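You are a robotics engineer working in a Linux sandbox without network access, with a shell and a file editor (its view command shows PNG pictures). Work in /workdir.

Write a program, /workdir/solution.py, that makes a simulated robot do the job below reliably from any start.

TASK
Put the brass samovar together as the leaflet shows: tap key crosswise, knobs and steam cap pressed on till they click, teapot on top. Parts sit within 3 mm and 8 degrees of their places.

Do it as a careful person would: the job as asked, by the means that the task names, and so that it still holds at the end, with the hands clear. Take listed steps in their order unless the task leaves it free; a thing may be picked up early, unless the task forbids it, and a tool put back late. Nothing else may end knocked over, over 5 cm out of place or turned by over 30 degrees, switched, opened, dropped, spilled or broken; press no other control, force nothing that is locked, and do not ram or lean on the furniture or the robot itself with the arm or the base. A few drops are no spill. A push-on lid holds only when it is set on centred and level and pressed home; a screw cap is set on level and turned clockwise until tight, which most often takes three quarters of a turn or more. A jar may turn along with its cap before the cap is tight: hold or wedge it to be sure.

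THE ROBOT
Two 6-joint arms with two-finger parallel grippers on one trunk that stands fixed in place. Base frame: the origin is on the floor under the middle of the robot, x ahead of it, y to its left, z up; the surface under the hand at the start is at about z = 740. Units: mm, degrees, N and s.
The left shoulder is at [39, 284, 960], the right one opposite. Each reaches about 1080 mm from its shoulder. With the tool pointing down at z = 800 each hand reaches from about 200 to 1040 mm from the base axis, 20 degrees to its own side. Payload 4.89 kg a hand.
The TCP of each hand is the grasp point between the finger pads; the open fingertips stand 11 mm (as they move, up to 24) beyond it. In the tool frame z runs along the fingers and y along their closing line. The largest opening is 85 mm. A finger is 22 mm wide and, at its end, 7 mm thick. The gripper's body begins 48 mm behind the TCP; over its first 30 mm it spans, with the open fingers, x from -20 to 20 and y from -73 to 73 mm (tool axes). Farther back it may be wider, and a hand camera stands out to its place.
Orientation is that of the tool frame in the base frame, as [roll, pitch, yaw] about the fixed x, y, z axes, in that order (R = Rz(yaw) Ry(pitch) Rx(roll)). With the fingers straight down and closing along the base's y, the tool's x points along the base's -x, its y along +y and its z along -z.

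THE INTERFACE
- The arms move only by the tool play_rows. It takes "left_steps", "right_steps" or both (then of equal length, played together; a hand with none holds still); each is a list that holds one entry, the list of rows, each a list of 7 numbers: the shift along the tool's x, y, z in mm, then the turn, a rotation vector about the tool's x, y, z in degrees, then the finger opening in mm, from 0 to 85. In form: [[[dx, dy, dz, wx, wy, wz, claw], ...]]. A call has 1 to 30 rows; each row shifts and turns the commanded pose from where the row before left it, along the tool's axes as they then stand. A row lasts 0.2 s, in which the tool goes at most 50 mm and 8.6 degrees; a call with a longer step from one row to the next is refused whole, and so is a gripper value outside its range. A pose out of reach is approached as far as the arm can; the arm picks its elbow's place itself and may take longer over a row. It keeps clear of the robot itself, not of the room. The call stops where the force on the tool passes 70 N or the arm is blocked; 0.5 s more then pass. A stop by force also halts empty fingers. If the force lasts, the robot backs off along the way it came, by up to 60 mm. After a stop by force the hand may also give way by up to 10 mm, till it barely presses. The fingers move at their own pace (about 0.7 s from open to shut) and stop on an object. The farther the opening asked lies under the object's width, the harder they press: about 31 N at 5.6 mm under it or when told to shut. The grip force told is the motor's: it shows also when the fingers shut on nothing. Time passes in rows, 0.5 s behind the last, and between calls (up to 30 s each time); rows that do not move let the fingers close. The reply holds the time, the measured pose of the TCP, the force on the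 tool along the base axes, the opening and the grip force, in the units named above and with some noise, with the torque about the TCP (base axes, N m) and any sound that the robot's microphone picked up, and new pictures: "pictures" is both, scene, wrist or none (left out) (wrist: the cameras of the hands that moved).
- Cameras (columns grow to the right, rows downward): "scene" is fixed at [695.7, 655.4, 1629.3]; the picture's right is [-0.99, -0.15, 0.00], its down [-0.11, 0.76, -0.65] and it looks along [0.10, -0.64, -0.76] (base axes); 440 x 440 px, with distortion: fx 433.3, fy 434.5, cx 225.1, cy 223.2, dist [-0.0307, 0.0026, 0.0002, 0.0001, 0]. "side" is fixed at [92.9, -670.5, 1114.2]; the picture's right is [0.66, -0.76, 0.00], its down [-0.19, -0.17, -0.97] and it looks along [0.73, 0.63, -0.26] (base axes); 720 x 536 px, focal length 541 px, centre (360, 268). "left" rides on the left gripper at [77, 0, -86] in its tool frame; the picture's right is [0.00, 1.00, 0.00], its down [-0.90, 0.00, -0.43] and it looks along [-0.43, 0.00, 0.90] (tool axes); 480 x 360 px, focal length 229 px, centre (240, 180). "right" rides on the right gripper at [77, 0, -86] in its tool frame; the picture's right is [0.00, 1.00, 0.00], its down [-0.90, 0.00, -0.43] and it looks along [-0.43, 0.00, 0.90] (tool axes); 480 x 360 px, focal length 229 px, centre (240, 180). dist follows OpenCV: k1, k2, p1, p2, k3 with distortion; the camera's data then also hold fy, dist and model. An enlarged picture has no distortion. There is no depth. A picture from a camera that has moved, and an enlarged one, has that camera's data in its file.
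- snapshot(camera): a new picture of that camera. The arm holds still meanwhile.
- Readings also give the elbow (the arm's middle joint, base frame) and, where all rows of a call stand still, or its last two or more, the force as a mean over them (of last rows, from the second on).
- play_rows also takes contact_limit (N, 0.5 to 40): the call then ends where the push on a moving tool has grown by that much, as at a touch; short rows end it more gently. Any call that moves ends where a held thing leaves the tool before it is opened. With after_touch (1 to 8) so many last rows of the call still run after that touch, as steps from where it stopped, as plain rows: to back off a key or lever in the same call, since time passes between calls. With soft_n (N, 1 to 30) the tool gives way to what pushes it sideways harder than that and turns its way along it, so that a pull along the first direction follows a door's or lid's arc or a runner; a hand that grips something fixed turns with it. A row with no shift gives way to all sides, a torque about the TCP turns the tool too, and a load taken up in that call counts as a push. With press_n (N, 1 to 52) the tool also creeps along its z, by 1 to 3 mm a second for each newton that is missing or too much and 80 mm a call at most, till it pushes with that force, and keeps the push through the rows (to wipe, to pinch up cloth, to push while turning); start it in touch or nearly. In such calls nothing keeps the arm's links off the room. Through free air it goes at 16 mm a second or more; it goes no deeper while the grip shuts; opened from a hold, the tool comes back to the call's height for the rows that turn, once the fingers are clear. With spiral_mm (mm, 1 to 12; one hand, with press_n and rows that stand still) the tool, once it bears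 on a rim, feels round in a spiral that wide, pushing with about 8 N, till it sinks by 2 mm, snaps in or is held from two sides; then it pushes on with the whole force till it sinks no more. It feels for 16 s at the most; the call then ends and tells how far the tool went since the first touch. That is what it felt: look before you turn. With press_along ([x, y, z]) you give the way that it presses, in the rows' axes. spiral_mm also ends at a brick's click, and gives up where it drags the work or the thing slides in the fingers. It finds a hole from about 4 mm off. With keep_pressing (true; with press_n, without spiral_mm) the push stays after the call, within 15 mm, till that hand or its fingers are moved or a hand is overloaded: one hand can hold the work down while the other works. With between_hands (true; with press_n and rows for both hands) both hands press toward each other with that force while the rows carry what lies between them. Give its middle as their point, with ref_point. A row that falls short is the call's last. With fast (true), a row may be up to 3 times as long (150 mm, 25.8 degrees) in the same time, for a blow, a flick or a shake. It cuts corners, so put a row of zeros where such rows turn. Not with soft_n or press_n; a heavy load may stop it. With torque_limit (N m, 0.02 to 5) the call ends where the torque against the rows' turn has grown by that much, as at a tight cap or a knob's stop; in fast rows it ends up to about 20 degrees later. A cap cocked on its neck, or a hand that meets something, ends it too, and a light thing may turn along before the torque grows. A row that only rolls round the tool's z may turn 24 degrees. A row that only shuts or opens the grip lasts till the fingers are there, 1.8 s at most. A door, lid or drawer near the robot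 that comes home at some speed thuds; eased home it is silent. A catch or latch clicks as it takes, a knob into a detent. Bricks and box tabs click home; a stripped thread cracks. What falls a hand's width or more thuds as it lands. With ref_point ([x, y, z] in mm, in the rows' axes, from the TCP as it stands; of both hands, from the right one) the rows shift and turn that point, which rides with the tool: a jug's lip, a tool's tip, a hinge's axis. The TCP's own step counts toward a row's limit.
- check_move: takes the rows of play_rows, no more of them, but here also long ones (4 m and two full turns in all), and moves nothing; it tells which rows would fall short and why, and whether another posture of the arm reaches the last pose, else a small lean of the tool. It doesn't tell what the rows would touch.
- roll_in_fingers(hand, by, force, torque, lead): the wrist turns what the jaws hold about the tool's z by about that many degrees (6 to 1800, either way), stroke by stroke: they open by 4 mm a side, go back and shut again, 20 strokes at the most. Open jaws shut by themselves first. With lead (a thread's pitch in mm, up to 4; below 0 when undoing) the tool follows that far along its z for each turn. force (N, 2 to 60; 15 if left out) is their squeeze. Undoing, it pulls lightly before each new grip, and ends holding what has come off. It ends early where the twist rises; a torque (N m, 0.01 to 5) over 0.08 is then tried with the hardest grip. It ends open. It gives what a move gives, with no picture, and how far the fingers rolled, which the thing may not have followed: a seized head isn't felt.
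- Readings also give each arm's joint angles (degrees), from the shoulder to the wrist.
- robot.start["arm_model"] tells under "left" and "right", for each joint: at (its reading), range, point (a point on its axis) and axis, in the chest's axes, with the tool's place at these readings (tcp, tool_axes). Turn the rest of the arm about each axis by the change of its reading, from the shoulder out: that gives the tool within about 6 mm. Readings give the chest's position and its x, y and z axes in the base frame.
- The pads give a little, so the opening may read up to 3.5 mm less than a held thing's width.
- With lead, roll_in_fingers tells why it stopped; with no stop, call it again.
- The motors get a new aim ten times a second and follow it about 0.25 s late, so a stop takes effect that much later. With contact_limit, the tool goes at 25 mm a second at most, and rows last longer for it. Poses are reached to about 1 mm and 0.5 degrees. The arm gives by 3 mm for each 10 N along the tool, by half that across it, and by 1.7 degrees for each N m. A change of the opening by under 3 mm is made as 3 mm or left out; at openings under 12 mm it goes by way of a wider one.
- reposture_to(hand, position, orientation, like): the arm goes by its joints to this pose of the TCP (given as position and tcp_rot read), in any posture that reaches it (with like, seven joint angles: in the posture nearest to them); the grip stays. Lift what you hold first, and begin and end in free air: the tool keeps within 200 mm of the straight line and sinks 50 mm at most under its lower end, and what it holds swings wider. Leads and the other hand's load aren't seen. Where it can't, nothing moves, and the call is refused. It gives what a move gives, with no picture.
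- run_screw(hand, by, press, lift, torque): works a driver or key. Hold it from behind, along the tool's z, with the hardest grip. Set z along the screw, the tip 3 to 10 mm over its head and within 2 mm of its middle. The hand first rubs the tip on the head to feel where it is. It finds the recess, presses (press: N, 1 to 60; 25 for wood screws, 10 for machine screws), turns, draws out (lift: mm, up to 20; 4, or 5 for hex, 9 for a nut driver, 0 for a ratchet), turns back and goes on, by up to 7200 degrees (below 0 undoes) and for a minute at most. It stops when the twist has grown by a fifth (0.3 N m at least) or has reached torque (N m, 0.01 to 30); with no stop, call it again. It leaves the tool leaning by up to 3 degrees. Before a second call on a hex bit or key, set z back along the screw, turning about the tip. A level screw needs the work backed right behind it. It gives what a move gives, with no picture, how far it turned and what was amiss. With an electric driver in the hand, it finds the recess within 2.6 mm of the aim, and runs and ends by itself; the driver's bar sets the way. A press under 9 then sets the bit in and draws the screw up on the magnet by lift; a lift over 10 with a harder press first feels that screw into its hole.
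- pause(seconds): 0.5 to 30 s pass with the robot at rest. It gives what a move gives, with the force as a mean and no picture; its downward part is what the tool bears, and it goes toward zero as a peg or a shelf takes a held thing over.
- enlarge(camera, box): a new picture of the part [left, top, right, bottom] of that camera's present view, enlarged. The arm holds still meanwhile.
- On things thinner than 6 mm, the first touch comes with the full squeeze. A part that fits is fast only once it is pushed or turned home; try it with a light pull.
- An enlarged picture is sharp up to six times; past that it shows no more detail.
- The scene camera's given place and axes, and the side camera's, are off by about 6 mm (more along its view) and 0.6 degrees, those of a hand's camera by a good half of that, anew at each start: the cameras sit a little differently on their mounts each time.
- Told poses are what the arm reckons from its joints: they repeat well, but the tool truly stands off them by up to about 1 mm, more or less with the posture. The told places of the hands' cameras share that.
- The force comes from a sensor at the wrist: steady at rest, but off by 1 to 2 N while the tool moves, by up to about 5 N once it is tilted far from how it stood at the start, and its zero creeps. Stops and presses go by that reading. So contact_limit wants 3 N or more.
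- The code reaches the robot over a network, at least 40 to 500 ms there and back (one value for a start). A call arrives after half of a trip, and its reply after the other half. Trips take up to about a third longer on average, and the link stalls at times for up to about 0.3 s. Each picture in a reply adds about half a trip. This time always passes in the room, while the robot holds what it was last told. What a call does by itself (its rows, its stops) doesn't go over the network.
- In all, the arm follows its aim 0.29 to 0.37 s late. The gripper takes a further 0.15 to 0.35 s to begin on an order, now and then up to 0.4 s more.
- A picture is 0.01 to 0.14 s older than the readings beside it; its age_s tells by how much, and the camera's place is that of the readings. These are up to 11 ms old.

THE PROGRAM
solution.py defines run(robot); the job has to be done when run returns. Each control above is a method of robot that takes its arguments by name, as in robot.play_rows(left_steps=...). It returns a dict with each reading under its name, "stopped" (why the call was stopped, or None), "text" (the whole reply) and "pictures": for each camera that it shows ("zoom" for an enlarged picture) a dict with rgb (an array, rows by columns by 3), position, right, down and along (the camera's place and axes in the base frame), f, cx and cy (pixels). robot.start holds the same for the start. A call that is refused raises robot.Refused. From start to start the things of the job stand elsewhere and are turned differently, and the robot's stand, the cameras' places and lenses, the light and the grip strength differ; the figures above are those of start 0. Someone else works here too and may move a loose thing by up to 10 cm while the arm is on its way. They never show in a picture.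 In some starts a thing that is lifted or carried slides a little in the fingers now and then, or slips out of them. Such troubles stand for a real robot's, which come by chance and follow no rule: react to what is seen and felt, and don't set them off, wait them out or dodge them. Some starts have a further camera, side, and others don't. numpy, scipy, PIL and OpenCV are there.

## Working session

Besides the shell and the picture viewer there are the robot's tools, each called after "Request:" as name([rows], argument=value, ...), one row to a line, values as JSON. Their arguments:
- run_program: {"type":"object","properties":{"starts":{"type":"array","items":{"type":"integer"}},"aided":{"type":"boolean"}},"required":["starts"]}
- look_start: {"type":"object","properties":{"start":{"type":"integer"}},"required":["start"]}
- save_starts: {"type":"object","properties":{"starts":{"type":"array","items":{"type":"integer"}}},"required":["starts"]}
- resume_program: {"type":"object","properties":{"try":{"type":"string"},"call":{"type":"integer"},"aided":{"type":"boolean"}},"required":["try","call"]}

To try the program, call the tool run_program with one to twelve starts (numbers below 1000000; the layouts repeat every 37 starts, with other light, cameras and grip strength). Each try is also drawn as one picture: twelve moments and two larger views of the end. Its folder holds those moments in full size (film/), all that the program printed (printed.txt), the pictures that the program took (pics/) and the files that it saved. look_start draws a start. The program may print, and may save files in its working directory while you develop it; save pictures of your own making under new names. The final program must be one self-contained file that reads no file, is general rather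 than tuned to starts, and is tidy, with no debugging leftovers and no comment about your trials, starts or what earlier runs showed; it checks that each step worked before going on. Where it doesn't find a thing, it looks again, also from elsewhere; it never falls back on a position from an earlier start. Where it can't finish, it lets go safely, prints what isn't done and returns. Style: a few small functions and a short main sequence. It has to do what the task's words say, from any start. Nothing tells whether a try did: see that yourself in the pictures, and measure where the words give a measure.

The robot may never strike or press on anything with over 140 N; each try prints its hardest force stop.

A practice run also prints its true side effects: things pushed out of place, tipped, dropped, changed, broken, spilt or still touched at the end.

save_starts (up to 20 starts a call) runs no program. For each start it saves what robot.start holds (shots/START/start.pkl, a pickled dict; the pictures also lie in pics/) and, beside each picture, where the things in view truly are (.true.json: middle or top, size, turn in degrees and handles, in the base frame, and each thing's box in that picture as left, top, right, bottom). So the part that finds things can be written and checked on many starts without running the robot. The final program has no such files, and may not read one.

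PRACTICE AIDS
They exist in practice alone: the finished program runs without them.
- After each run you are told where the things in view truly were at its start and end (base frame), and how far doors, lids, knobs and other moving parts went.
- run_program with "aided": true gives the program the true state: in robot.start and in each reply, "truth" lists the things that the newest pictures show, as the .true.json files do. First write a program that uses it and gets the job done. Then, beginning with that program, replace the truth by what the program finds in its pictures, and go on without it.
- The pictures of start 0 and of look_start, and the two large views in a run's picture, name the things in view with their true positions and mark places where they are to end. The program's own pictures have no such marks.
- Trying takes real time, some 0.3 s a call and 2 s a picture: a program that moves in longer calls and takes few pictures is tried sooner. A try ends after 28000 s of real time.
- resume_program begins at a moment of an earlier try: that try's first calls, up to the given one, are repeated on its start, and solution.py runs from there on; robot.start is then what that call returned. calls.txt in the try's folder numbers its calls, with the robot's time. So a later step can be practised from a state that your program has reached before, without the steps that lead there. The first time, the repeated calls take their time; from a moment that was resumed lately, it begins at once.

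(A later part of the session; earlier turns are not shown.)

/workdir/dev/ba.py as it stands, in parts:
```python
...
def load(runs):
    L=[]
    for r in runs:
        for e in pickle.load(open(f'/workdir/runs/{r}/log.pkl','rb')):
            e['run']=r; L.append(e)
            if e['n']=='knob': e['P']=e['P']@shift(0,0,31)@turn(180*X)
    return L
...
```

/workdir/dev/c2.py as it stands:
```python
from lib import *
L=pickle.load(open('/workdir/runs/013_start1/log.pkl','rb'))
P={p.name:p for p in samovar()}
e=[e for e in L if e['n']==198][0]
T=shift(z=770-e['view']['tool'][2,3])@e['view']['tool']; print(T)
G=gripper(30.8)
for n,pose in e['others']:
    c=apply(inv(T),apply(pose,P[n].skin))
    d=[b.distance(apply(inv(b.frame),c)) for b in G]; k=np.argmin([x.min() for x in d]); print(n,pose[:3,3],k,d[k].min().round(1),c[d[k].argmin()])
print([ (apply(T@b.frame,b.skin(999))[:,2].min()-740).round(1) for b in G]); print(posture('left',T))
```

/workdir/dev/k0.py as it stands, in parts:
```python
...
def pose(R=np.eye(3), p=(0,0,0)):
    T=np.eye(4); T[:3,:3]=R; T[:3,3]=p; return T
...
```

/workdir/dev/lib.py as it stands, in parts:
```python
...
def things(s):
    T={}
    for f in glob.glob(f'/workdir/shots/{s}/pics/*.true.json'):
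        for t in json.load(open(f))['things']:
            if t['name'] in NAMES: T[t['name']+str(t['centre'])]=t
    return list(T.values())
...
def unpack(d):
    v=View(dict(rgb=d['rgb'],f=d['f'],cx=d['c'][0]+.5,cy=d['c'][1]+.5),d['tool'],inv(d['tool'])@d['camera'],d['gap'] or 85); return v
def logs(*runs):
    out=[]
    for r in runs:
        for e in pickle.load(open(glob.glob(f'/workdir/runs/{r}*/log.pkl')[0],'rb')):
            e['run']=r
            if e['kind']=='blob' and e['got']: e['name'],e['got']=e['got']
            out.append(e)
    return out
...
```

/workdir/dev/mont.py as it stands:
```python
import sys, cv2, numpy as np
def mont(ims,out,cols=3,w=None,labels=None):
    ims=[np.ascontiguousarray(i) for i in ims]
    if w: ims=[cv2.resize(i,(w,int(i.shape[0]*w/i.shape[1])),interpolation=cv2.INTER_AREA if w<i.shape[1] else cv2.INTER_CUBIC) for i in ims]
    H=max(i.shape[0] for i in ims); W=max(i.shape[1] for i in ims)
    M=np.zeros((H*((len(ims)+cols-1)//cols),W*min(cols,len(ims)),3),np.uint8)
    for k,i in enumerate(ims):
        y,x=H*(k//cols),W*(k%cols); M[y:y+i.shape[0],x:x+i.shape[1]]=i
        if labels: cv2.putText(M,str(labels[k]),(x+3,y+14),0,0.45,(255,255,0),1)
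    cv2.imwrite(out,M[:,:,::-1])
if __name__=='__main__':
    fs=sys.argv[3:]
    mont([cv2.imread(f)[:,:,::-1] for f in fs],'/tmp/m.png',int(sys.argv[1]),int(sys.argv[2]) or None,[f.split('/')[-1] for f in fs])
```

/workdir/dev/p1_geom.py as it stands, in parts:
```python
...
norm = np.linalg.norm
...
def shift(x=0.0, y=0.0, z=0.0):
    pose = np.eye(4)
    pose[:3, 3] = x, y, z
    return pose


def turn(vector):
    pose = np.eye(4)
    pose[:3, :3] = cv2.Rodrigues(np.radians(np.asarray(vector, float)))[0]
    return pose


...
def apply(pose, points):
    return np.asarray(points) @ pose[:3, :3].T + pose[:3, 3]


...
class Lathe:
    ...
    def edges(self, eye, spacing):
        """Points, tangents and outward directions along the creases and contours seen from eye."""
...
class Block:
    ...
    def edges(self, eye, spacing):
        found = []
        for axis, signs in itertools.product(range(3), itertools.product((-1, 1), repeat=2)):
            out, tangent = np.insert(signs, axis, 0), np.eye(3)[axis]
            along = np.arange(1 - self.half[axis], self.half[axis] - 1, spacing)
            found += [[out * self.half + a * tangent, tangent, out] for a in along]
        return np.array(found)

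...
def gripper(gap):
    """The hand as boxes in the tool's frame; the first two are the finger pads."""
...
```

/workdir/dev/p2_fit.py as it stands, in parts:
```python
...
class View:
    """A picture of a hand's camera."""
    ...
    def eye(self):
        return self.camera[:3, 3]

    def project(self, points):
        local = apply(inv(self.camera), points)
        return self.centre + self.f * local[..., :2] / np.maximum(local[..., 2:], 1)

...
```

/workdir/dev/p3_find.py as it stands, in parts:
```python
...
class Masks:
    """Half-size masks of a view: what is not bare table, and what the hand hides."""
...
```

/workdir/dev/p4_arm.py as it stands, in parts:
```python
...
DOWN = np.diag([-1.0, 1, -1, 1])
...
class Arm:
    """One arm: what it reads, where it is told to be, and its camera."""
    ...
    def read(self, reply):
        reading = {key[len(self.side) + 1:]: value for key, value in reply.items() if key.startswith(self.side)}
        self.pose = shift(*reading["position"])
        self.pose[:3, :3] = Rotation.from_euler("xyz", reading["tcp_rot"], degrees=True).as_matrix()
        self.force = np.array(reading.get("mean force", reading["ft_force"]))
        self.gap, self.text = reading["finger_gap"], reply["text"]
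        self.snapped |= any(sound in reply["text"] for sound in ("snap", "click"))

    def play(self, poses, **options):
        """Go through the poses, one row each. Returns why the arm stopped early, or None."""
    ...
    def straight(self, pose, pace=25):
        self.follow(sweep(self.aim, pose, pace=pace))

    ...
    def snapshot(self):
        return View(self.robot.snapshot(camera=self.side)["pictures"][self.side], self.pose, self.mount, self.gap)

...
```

View /workdir/runs/013_start4/film.png

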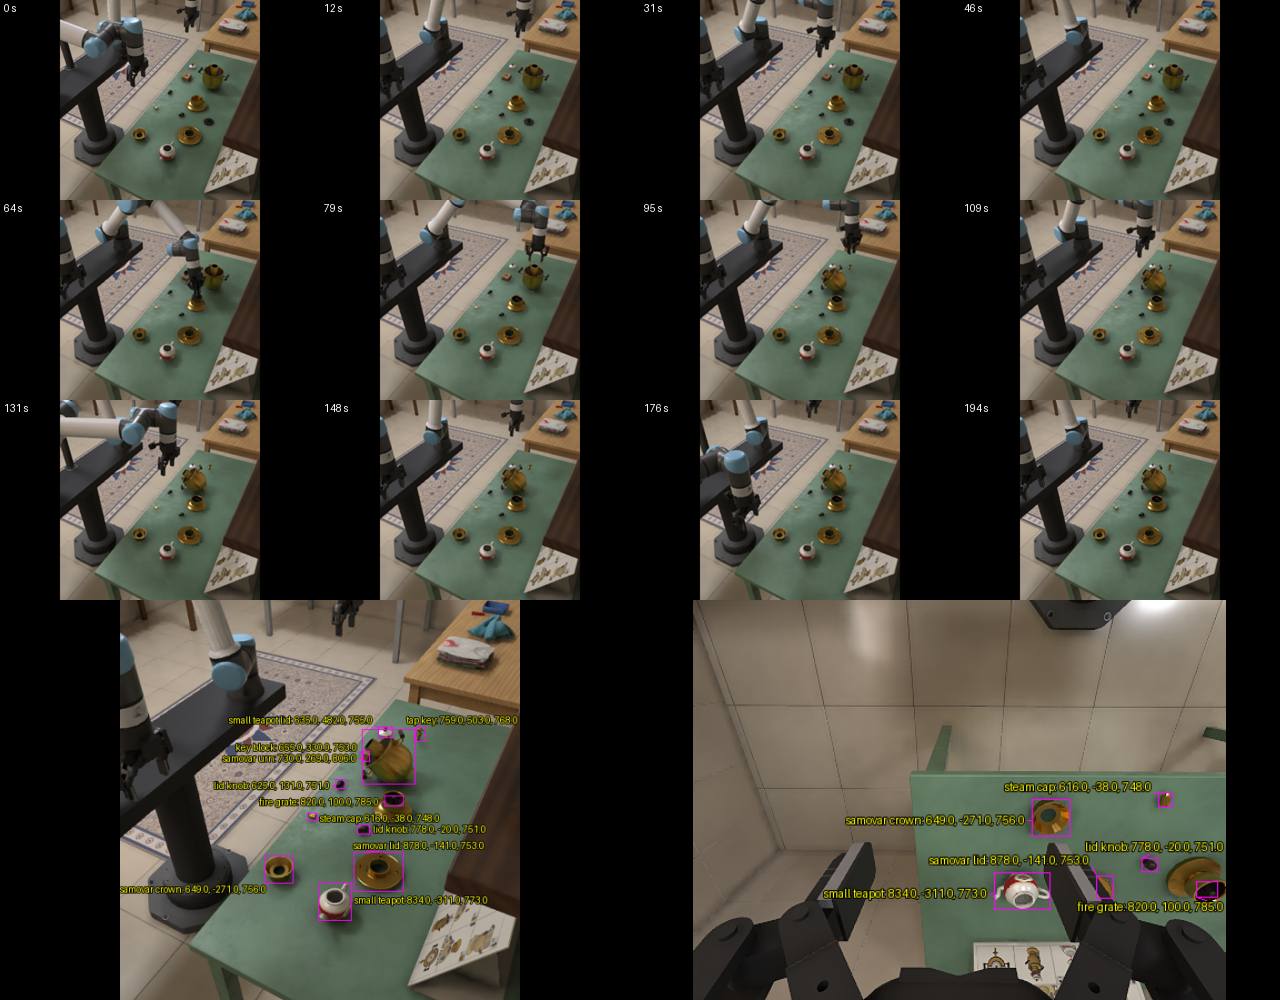

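```bash
cd /workdir && grep -A12 "#19[0-9] PLAN steam cap" runs/013_start1/dbg.txt | cut -c1-200 | head -30; sed -n 196,203p runs/013_start1/calls.txt; cd dev; OMP_NUM_THREADS=1 python c2.py; python mont.py 3 560 ../runs/013_start1/film/0[5-9]*.png ../runs/013_start1/f198.jpg
```

```text
  379 #195 PLAN steam cap left w 16.9 ('rest', array([ 699.8, -100. ,  740. ]), 1) az-120 tilt60 q6 38 sp28 -> az-50 tilt30 q6 -21 sp54 3.8s
  392 #198   look table steam cap sup 0.79 0.79 d [-1.5  1.9 -0.1] [-0.  0. -0.] at [692.2 110.5 748.4] 
  397 #200     lower z 770.0 to go [-0.5 -0.7 -5.1] F [0.7 1.2 1.8] gap 30.8 touch 
  400 #202 SCAN left [708.  137.4 825.5] missing 1
  400 #204   blob [697.5 118. ] ('steam cap', '[699.  121.9 748.3]', 'tilt 90 yaw 150') 0.78 0.43 0.39 0.35
  400 #204 TROUBLE in move : the fingers missed the steam cap
  400 #204 PLAN steam cap left w 16.9 ('rest', array([ 699.8, -100. ,  740. ]), 1) az-120 tilt60 q6 38 sp28 -> az-50 tilt30 q6 -21 sp54 3.9s
  406 #206   look table steam cap sup 0.79 0.79 d [-0.2 -0.1  0.4] [-0.   0.  -0.1] at [692.4 110.4 748.6] 
  410 #208     lower z 771.3 to go [-0.4 -0.9 -6.2] F [1.2 1.9 1.9] gap 30.8 touch 
  414 #210 SCAN left [707.3 136.3 826.2] missing 1
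  414 #212   blob [697.1 117. ] ('steam cap', '[698.6 121.6 748.2]', 'tilt 90 yaw 150') 0.75 0.41 0.35 0.34
  414 #212 TROUBLE in move : the fingers missed the steam cap
  414 #212 PLAN steam cap left w 16.9 ('rest', array([ 699.8, -100. ,  740. ]), 1) az-120 tilt60 q6 38 sp28 -> az-50 tilt30 q6 -21 sp54 4.0s
196 388.0 s play_rows
197 392.1 s play_rows
198 392.1 s enlarge
199 393.5 s play_rows
200 396.9 s play_rows
201 398.1 s play_rows
202 400.0 s play_rows
203 400.1 s snapshot
[[ -0.25  -0.87  -0.43 708.  ]
 [ -0.43   0.5   -0.75 133.7 ]
 [  0.87  -0.    -0.5  770.  ]
 [  0.     0.     0.     1.  ]]
stand [869.62 -49.92 739.97] 2 154.4 [  13.47 -176.23   62.94]
key block [795.47 240.59 739.97] 10 18.4 [-56.21  -9.43 -89.21]
grate [870.57 -51.46 769.97] 6 180.8 [  35.06 -207.6    55.61]
urn [871.02 -51.09 780.97] 9 129.3 [ 106.17 -164.83  -49.07]
tap key [781.61 -51.81 821.27] 6 169.8 [ 125.99 -148.35   53.77]
lid [870.33 -51.07 904.77] 9 167.5 [ 140.43 -182.48  -34.71]
left knob [869.95  -3.46 915.07] 9 181.9 [ 141.98 -202.91  -42.46]
right knob [870.45 -99.07 915.23] 9 261.3 [ 182.4  -252.29   27.67]
crown [ 714.56 -331.14  739.69] 0 394.0 [ 184.25 -219.98  317.28]
teapot [ 852.72 -467.88  740.49] 0 546.0 [ 213.11 -400.64  361.65]
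teapot lid [668.43 349.   740.38] 9 91.9 [ -92.52  123.5  -119.69]
[np.float64(8.7), np.float64(8.5), np.float64(15.0), np.float64(14.8), np.float64(19.9), np.float64(19.7), np.float64(27.2), np.float64(26.9), np.float64(36.6), np.float64(43.1), np.float64(44.2), np.float64(102.8)]
(array([-2.24, 57.29, 68.8 , 83.41, 42.85, 38.2 ]), np.float64(27.850683751550044), array([[ 417.31,  433.98, 1189.69],
       [ 480.62,  436.46, 1143.51],
       [ 543.93,  438.94, 1097.33],
       [ 607.23,  441.41, 1051.15],
       [ 670.54,  443.89, 1004.96],
       [ 733.85,  446.37,  958.78],
       [ 736.39,  381.42,  958.78],
       [ 739.08,  312.47,  958.78],
       [ 812.55,  315.34,  891.  ]]))
```

View /tmp/m.png

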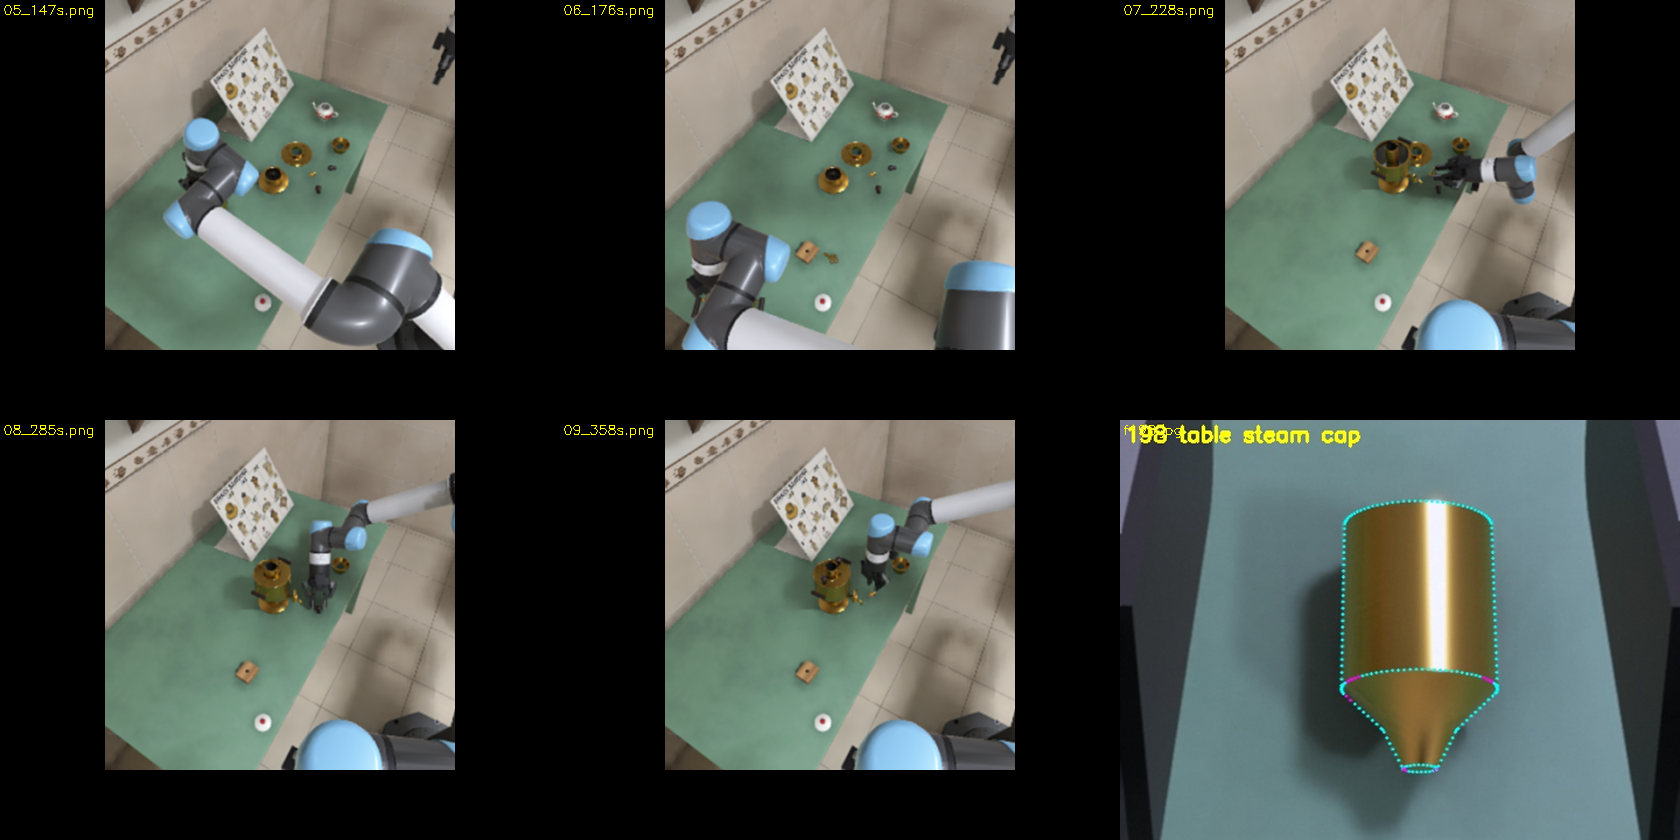

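```bash
cd /workdir/dev && grep -A1 "look table steam cap" ../runs/013_start1/dbg.txt | grep lower | cut -c1-120; cat > x1.py <<'EOF'

np.set_printoptions(precision=2, suppress=True, linewidth=200)
def run(robot):
    f = open('dbg.txt', 'w')
    arm = Arm.__new__(Arm); arm.robot, arm.side, arm.snapped = robot, 'left', False
    arm.read(robot.pause(seconds=0.5)); arm.aim, arm.opening = arm.pose, 31.0
    def note():
        r = robot.pause(seconds=0.5); arm.read(r); return arm.force, np.array(r['left_torque'])
    arm.straight(shift(z=785 - arm.aim[2, 3]) @ arm.aim); f0, t0 = note()
    for _ in range(16):
        arm.play([shift(z=-1.5) @ arm.aim] * 2); F, T = note()
        print(arm.pose[:3, 3], F - f0, (T - t0) * 1000, file=f)
        if norm(F - f0) > 8: break
    print(arm.pose, file=f)
    robot.snapshot(camera='scene'); robot.snapshot(camera='left')
    f.close()
EOF
cat p1_geom.py p1_parts.py p2_fit.py p3_find.py p4_arm.py x1.py > ../solution.py
```

```text
  364 #187     lower z 768.0 to go [ 0.2 -1.   0.3] F [0.3 0.1 0.1] gap 31.2  
  397 #200     lower z 770.0 to go [-0.5 -0.7 -5.1] F [0.7 1.2 1.8] gap 30.8 touch 
  410 #208     lower z 771.3 to go [-0.4 -0.9 -6.2] F [1.2 1.9 1.9] gap 30.8 touch 
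  424 #216     lower z 769.9 to go [ 0.4  0.6 -4.8] F [0.7 1.3 1.7] gap 30.8 touch 
  437 #224     lower z 771.1 to go [-0.6 -0.6 -5.9] F [0.6 1.2 1.8] gap 30.8 touch 
  451 #232     lower z 770.9 to go [ 0.1  1.4 -5.5] F [0.5 1.8 4. ] gap 30.8 touch 
  464 #240     lower z 769.8 to go [ 0.6 -0.2 -4.4] F [0.1 1.1 2.4] gap 30.8 touch 
  478 #248     lower z 770.6 to go [-1.  -0.4 -5.2] F [1.  1.8 1.6] gap 30.8 touch 
  492 #256     lower z 769.3 to go [-0.1  0.3 -3.8] F [0.4 1.1 3.6] gap 30.8 touch 
  506 #264     lower z 769.7 to go [ 0.3 -0.9 -4.6] F [0.8 1.9 2.1] gap 30.8 touch 
```

Request:
resume_program(try="013_start1", call=199)

```text
start 1: the program ran to its end; ended at 428 s after 33 calls; force stops 0; side effects: sv block is still touched; picture: runs/019_start1/film.png
truly, at the start (base frame, mm): fire grate middle [759.0, -9.0, 755.0], turned -71.0 degrees; samovar urn middle [1021.0, 175.0, 824.0], turned 90.0 degrees; tap key middle [720.0, 216.0, 748.0], turned 88.0 degrees; samovar lid middle [856.0, -213.0, 753.0], turned -95.0 degrees; samovar crown middle [714.0, -331.0, 756.0], turned 161.0 degrees; small teapot middle [853.0, -467.0, 773.0], turned 179.0 degrees; small teapot lid middle [669.0, 349.0, 755.0], turned 68.0 degrees; lid knob middle [747.0, -77.0, 751.0], turned 98.0 degrees; lid knob middle [993.0, 15.0, 751.0], turned -53.0 degrees; steam cap middle [755.0, -150.0, 748.0], turned 68.0 degrees; samovar stand middle [870.0, -50.0, 767.0], turned -90.0 degrees; key block middle [796.0, 241.0, 753.0], turned -94.0 degrees
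truly, at the end (base frame, mm): fire grate middle [870.0, -51.0, 785.0], turned -90.0 degrees; samovar urn middle [842.0, -51.0, 865.0], turned -90.0 degrees; tap key middle [780.0, -51.0, 848.0], turned -79.0 degrees; samovar lid middle [870.0, -50.0, 918.0], turned -89.0 degrees; samovar crown middle [714.0, -331.0, 756.0], turned 161.0 degrees; small teapot middle [853.0, -467.0, 773.0], turned 179.0 degrees; small teapot lid middle [669.0, 349.0, 755.0], turned 68.0 degrees; lid knob middle [871.0, -98.0, 931.0], turned -146.0 degrees; lid knob middle [870.0, -2.0, 931.0], turned 158.0 degrees; steam cap middle [699.0, 122.0, 749.0], turned 150.0 degrees; key block middle [796.0, 241.0, 753.0], turned -94.0 degrees; samovar stand middle [870.0, -50.0, 767.0], turned -90.0 degrees
```

```bash
cd /workdir && cat runs/019_start1/dbg.txt | cut -c1-220
```

```text
[706.5 135.1 784. ] [-0.14 -0.1   0.24] [ 10. -10. -10.]
[706.5 135.1 782. ] [-0.86  0.07  0.06] [-10. -70. 100.]
[706.6 135.  781. ] [-0.94  0.7   0.34] [-10. -80. 130.]
[706.5 134.9 778.8] [-0.53  0.15  0.43] [ 40. -60.  50.]
[706.5 135.2 778. ] [-0.31  0.32 -0.12] [-70. -10.  50.]
[706.4 135.1 776.3] [ 0.24  0.81 -0.07] [-80.  40. -30.]
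[706.6 134.9 775.1] [-0.17  0.56  0.04] [-40. -10.  40.]
[707.4 135.5 773. ] [-0.08  0.36  0.53] [ 90. -60.   0.]
[707.3 135.5 772. ] [-0.55  0.25  0.06] [  0. -20.  20.]
[707.4 135.7 770.3] [-0.5  -0.12 -0.35] [ 120. -140.   60.]
[707.4 135.7 769.6] [-0.78 -0.77  0.86] [ 50. -80. -10.]
[707.2 135.8 768.9] [0.33 0.35 3.79] [ 250. -210.  -50.]
[707.5 135.7 768. ] [-2.37 -1.04  7.03] [ 490. -470.   80.]
[707.5 135.8 767.2] [-3.08 -1.08  9.09] [ 650. -590.  130.]
[[ -0.27  -0.87  -0.42 707.5 ]
 [ -0.45   0.5   -0.74 135.8 ]
 [  0.85  -0.01  -0.52 767.2 ]
 [  0.     0.     0.     1.  ]]
```

```bash
cd /workdir/dev && cat > x1.py <<'EOF'

np.set_printoptions(precision=2, suppress=True, linewidth=200)
import pickle
def run(robot):
    arm = Arm(robot, 'right'); out = []
    cam = robot.start['pictures']['side']
    base = np.array(cam['position']) + 450 * np.array(cam['along'])
    for yaw in (41, 131):
        pose = shift(520, -330, 940) @ turn(yaw * Z) @ DOWN
        arm.opening = 31; arm.straight(pose)
        d = arm.pose[:3, 3] + 100 * Z - cam['position']
        u, v = cam['cx'] + cam['f'] * (d @ cam['right']) / (d @ cam['along']), cam['cy'] + cam['f'] * (d @ cam['down']) / (d @ cam['along'])
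        r = robot.enlarge(camera='side', box=[int(u - 180), max(int(v - 150), 0), int(u + 180), int(v + 150)])
        out.append((arm.pose, r['pictures']['zoom']))
    pickle.dump(out, open('hand.pkl', 'wb'))
EOF
cat p1_geom.py p1_parts.py p2_fit.py p3_find.py p4_arm.py x1.py > ../solution.py
```

```text
(no output)
```

Request:
run_program(starts=[0])

```text
start 0: the program ran to its end; ended at 8 s after 4 calls; force stops 0; side effects: none; picture: runs/020_start0/film.png
truly, at the start (base frame, mm): fire grate middle [833.0, 65.0, 755.0], turned 27.0 degrees; samovar urn middle [908.0, 328.0, 824.0], turned 173.0 degrees; tap key middle [961.0, 39.0, 768.0], turned 58.0 degrees; samovar lid middle [943.0, -240.0, 753.0], turned 20.0 degrees; samovar crown middle [789.0, -356.0, 756.0], turned 8.0 degrees; small teapot middle [949.0, -401.0, 773.0], turned -150.0 degrees; small teapot lid middle [735.0, 313.0, 755.0], turned 77.0 degrees; lid knob middle [812.0, -151.0, 751.0], turned -128.0 degrees; lid knob middle [746.0, -268.0, 751.0], turned -176.0 degrees; steam cap middle [668.0, -45.0, 748.0], turned 137.0 degrees; key block middle [705.0, 180.0, 753.0], turned -90.0 degrees; samovar stand middle [870.0, -50.0, 767.0], turned -90.0 degrees
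truly, at the end (base frame, mm): fire grate middle [833.0, 65.0, 755.0], turned 27.0 degrees; samovar urn middle [908.0, 328.0, 824.0], turned 173.0 degrees; tap key middle [961.0, 39.0, 768.0], turned 58.0 degrees; samovar lid middle [943.0, -240.0, 753.0], turned 20.0 degrees; samovar crown middle [789.0, -356.0, 756.0], turned 8.0 degrees; small teapot middle [949.0, -401.0, 773.0], turned -150.0 degrees; small teapot lid middle [735.0, 313.0, 755.0], turned 77.0 degrees; lid knob middle [812.0, -151.0, 751.0], turned -128.0 degrees; lid knob middle [746.0, -268.0, 751.0], turned -176.0 degrees; steam cap middle [668.0, -45.0, 748.0], turned 137.0 degrees; key block middle [705.0, 180.0, 753.0], turned -90.0 degrees
```

```bash
cd /workdir/dev && cat > /tmp/a.py <<'EOF'
import sys; sys.path.insert(0,'/workdir/dev')
from lib import *
out=pickle.load(open(glob.glob('/workdir/runs/020_start0/hand.pkl')[0],'rb')); ims=[]
for T,p in out:
    C=np.eye(4); C[:3]=np.transpose([p[k] for k in('right','down','along','position')])
    v=View(p,C,np.eye(4),31); s=800/p['rgb'].shape[1]; im=cv2.resize(p['rgb'],None,fx=s,fy=s,interpolation=cv2.INTER_CUBIC)
    for b in gripper(31):
        for q in v.project(apply(T@b.frame,b.edges(None,3)[:,0])): cv2.circle(im,tuple(np.rint(q*s).astype(int)),0,(0,255,255),-1)
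    ims.append(im)
mont(ims,'/tmp/m.png',2)
EOF
python /tmp/a.py
```

```text
(no output)
```

View /tmp/m.png

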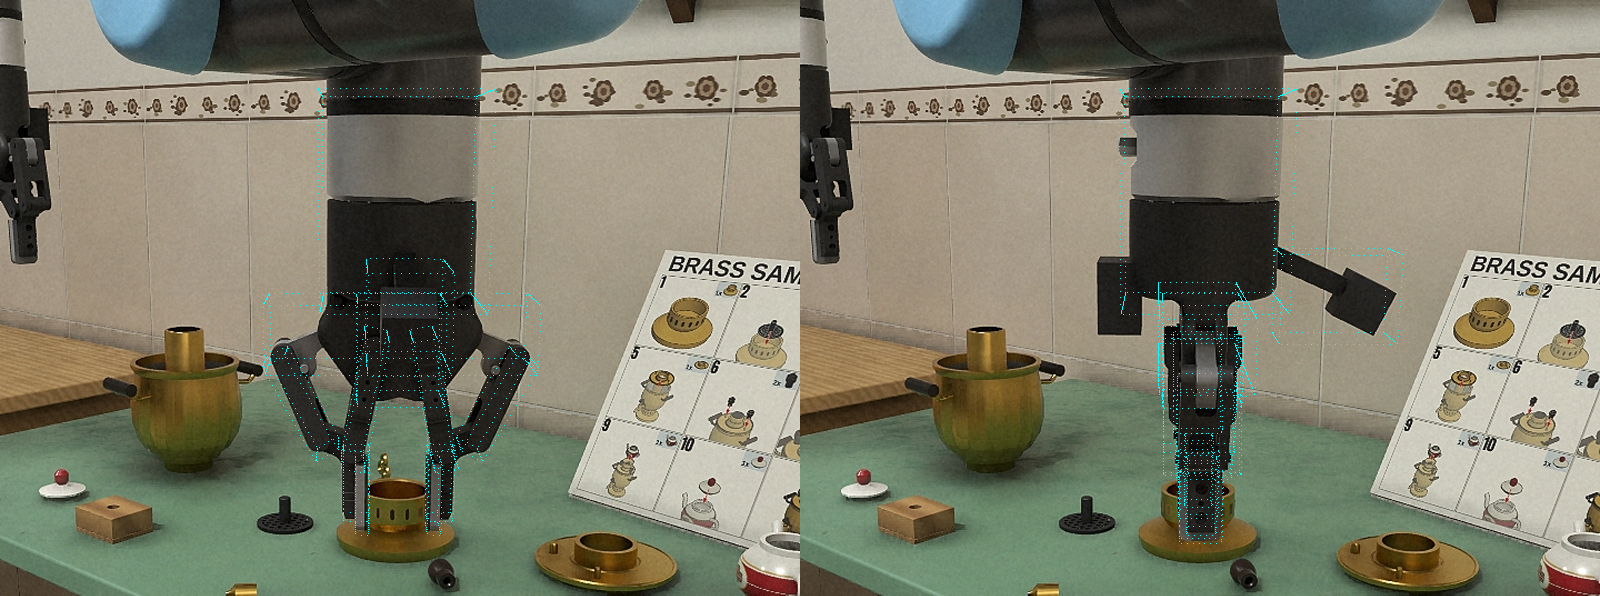

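```bash
cd /workdir && grep -E "SCAN|blob.*\(" runs/013_start2/dbg.txt | head -26 | cut -c1-150; cd dev; cat > /tmp/a.py <<'EOF'
import sys; sys.path.insert(0,'/workdir/dev')
from lib import *
A=logs('013_start2'); ims=[]; lab=[]
for e in [e for e in A if e['kind']=='scan'][:12]:
    v=unpack(e['view']); m=Masks(v,e['green']); im=v.rgb.copy()
    cv2.drawContours(im,[c*2 for c in cv2.findContours(np.uint8(m.filled&~m.hand),cv2.RETR_LIST,1)[0]],-1,(255,0,255),1)
    ims.append(im); lab.append(e['n'])
mont(ims,'/tmp/m.png',4,420,lab)
print([(t['name'],t['centre']) for t in things(2)])
EOF
OMP_NUM_THREADS=1 python /tmp/a.py
```

```text
   15 #7 SCAN left [ 720.2  340.1 1089.3] missing 12
   15 #9   blob [707.5 177.8] ('key block', '[705.9 179.7 752.6]', 'tilt 0 yaw -90') 0.92 0.49 0.14 0.14 0.15 0.39
   15 #10   blob [870.6 -58. ] ('stand', '[871.2 -50.6 767.4]', 'tilt 0 yaw -90') 0.79 0.30 0.34 0.33 0.34 0.30 0.33 0.25 0.28
   15 #11   blob [ 947.1 -162.4] ('steam cap', '[ 949.4 -160.6  748.5]', 'tilt 90 yaw 112') 0.79 0.78 0.31 0.29 0.24 0.27
   15 #12   blob [704.2 293.8] ('teapot lid', '[707.5 294.8 755.5]', 'tilt 0 yaw -90') 0.92 0.37
   15 #13   blob [808.1 424.5] ('tap key', '[799.9 419.4 767.3]', 'tilt 0 yaw -85') 0.67 0.67 0.37 0.42 0.35 0.33
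   15 #15   blob [721.3   2.4] ('grate', '[719.8  -3.1 754.7]', 'tilt 0 yaw -90') 0.72
   35 #23 SCAN left [ 720.2   90.5 1090. ] missing 6
   35 #25   blob [ 799.3 -242.9] ('lid', '[ 804.7 -242.5  752.4]', 'tilt 0 yaw -83') 0.67 0.76 0.66 0.76 0.72 0.76
   35 #28   blob [ 829.4 -367.3] ('right knob', '[ 828.3 -370.4  750.8]', 'tilt 90 yaw 177') 0.60 0.60 0.34 0.30
   57 #40 SCAN right [ 720.3 -340.4 1090.2] missing 4
   57 #44   blob [ 770.3 -465.1] ('crown', '[ 767.1 -459.2  756.3]', 'tilt 0 yaw -90') 0.76 0.19 0.19 0.19
   57 #49   blob [ 700.3 -363.5] ('left knob', '[ 701.4 -363.1  750.7]', 'tilt 90 yaw 44') 0.72 0.72 0.51 0.43
   73 #56 SCAN right [ 720.6  -90.4 1090.2] missing 2
   73 #58   blob [ 935.5 -538. ] ('teapot', '[ 918.7 -508.4  773.2]', 'tilt 0 yaw 119') 0.74 0.70 0.69
   91 #73 SCAN left [ 720.4  340.6 1089. ] missing 1
  105 #89 SCAN left [ 720.2   90.8 1089.4] missing 1
  123 #106 SCAN right [ 720.3 -340.8 1090.4] missing 1
  137 #122 SCAN right [ 720.2  -90.6 1090.1] missing 1
  155 #139 SCAN left [ 799.9  220.9 1060.2] missing 1
  169 #155 SCAN left [ 639.9  450.9 1030.1] missing 1
  183 #171 SCAN left [ 779.7  120.7 1059.9] missing 1
  183 #179   blob [984.3 298.4] ('urn', '[952.9 238.1 824.6]', 'tilt 0 yaw -129') 0.80 0.50 0.80
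  475 #296 SCAN right [ 701.9 -185.9  860.7] missing 1
  475 #298   blob [ 665.2 -184.3] ('steam cap', '[ 668.2 -182.5  748.4]', 'tilt 90 yaw 117') 0.74 0.59 0.73 0.37
[('fire grate', [719.0, -3.0, 755.0]), ('samovar urn', [953.0, 237.0, 824.0]), ('tap key', [799.0, 419.0, 768.0]), ('samovar lid', [803.0, -242.0, 753.0]), ('samovar crown', [766.0, -459.0, 756.0]), ('small teapot', [917.0, -508.0, 773.0]), ('small teapot lid', [707.0, 295.0, 755.0]), ('lid knob', [827.0, -370.0, 751.0]), ('lid knob', [700.0, -363.0, 751.0]), ('steam cap', [948.0, -161.0, 748.0]), ('key block', [705.0, 180.0, 753.0]), ('samovar stand', [870.0, -50.0, 767.0])]
```

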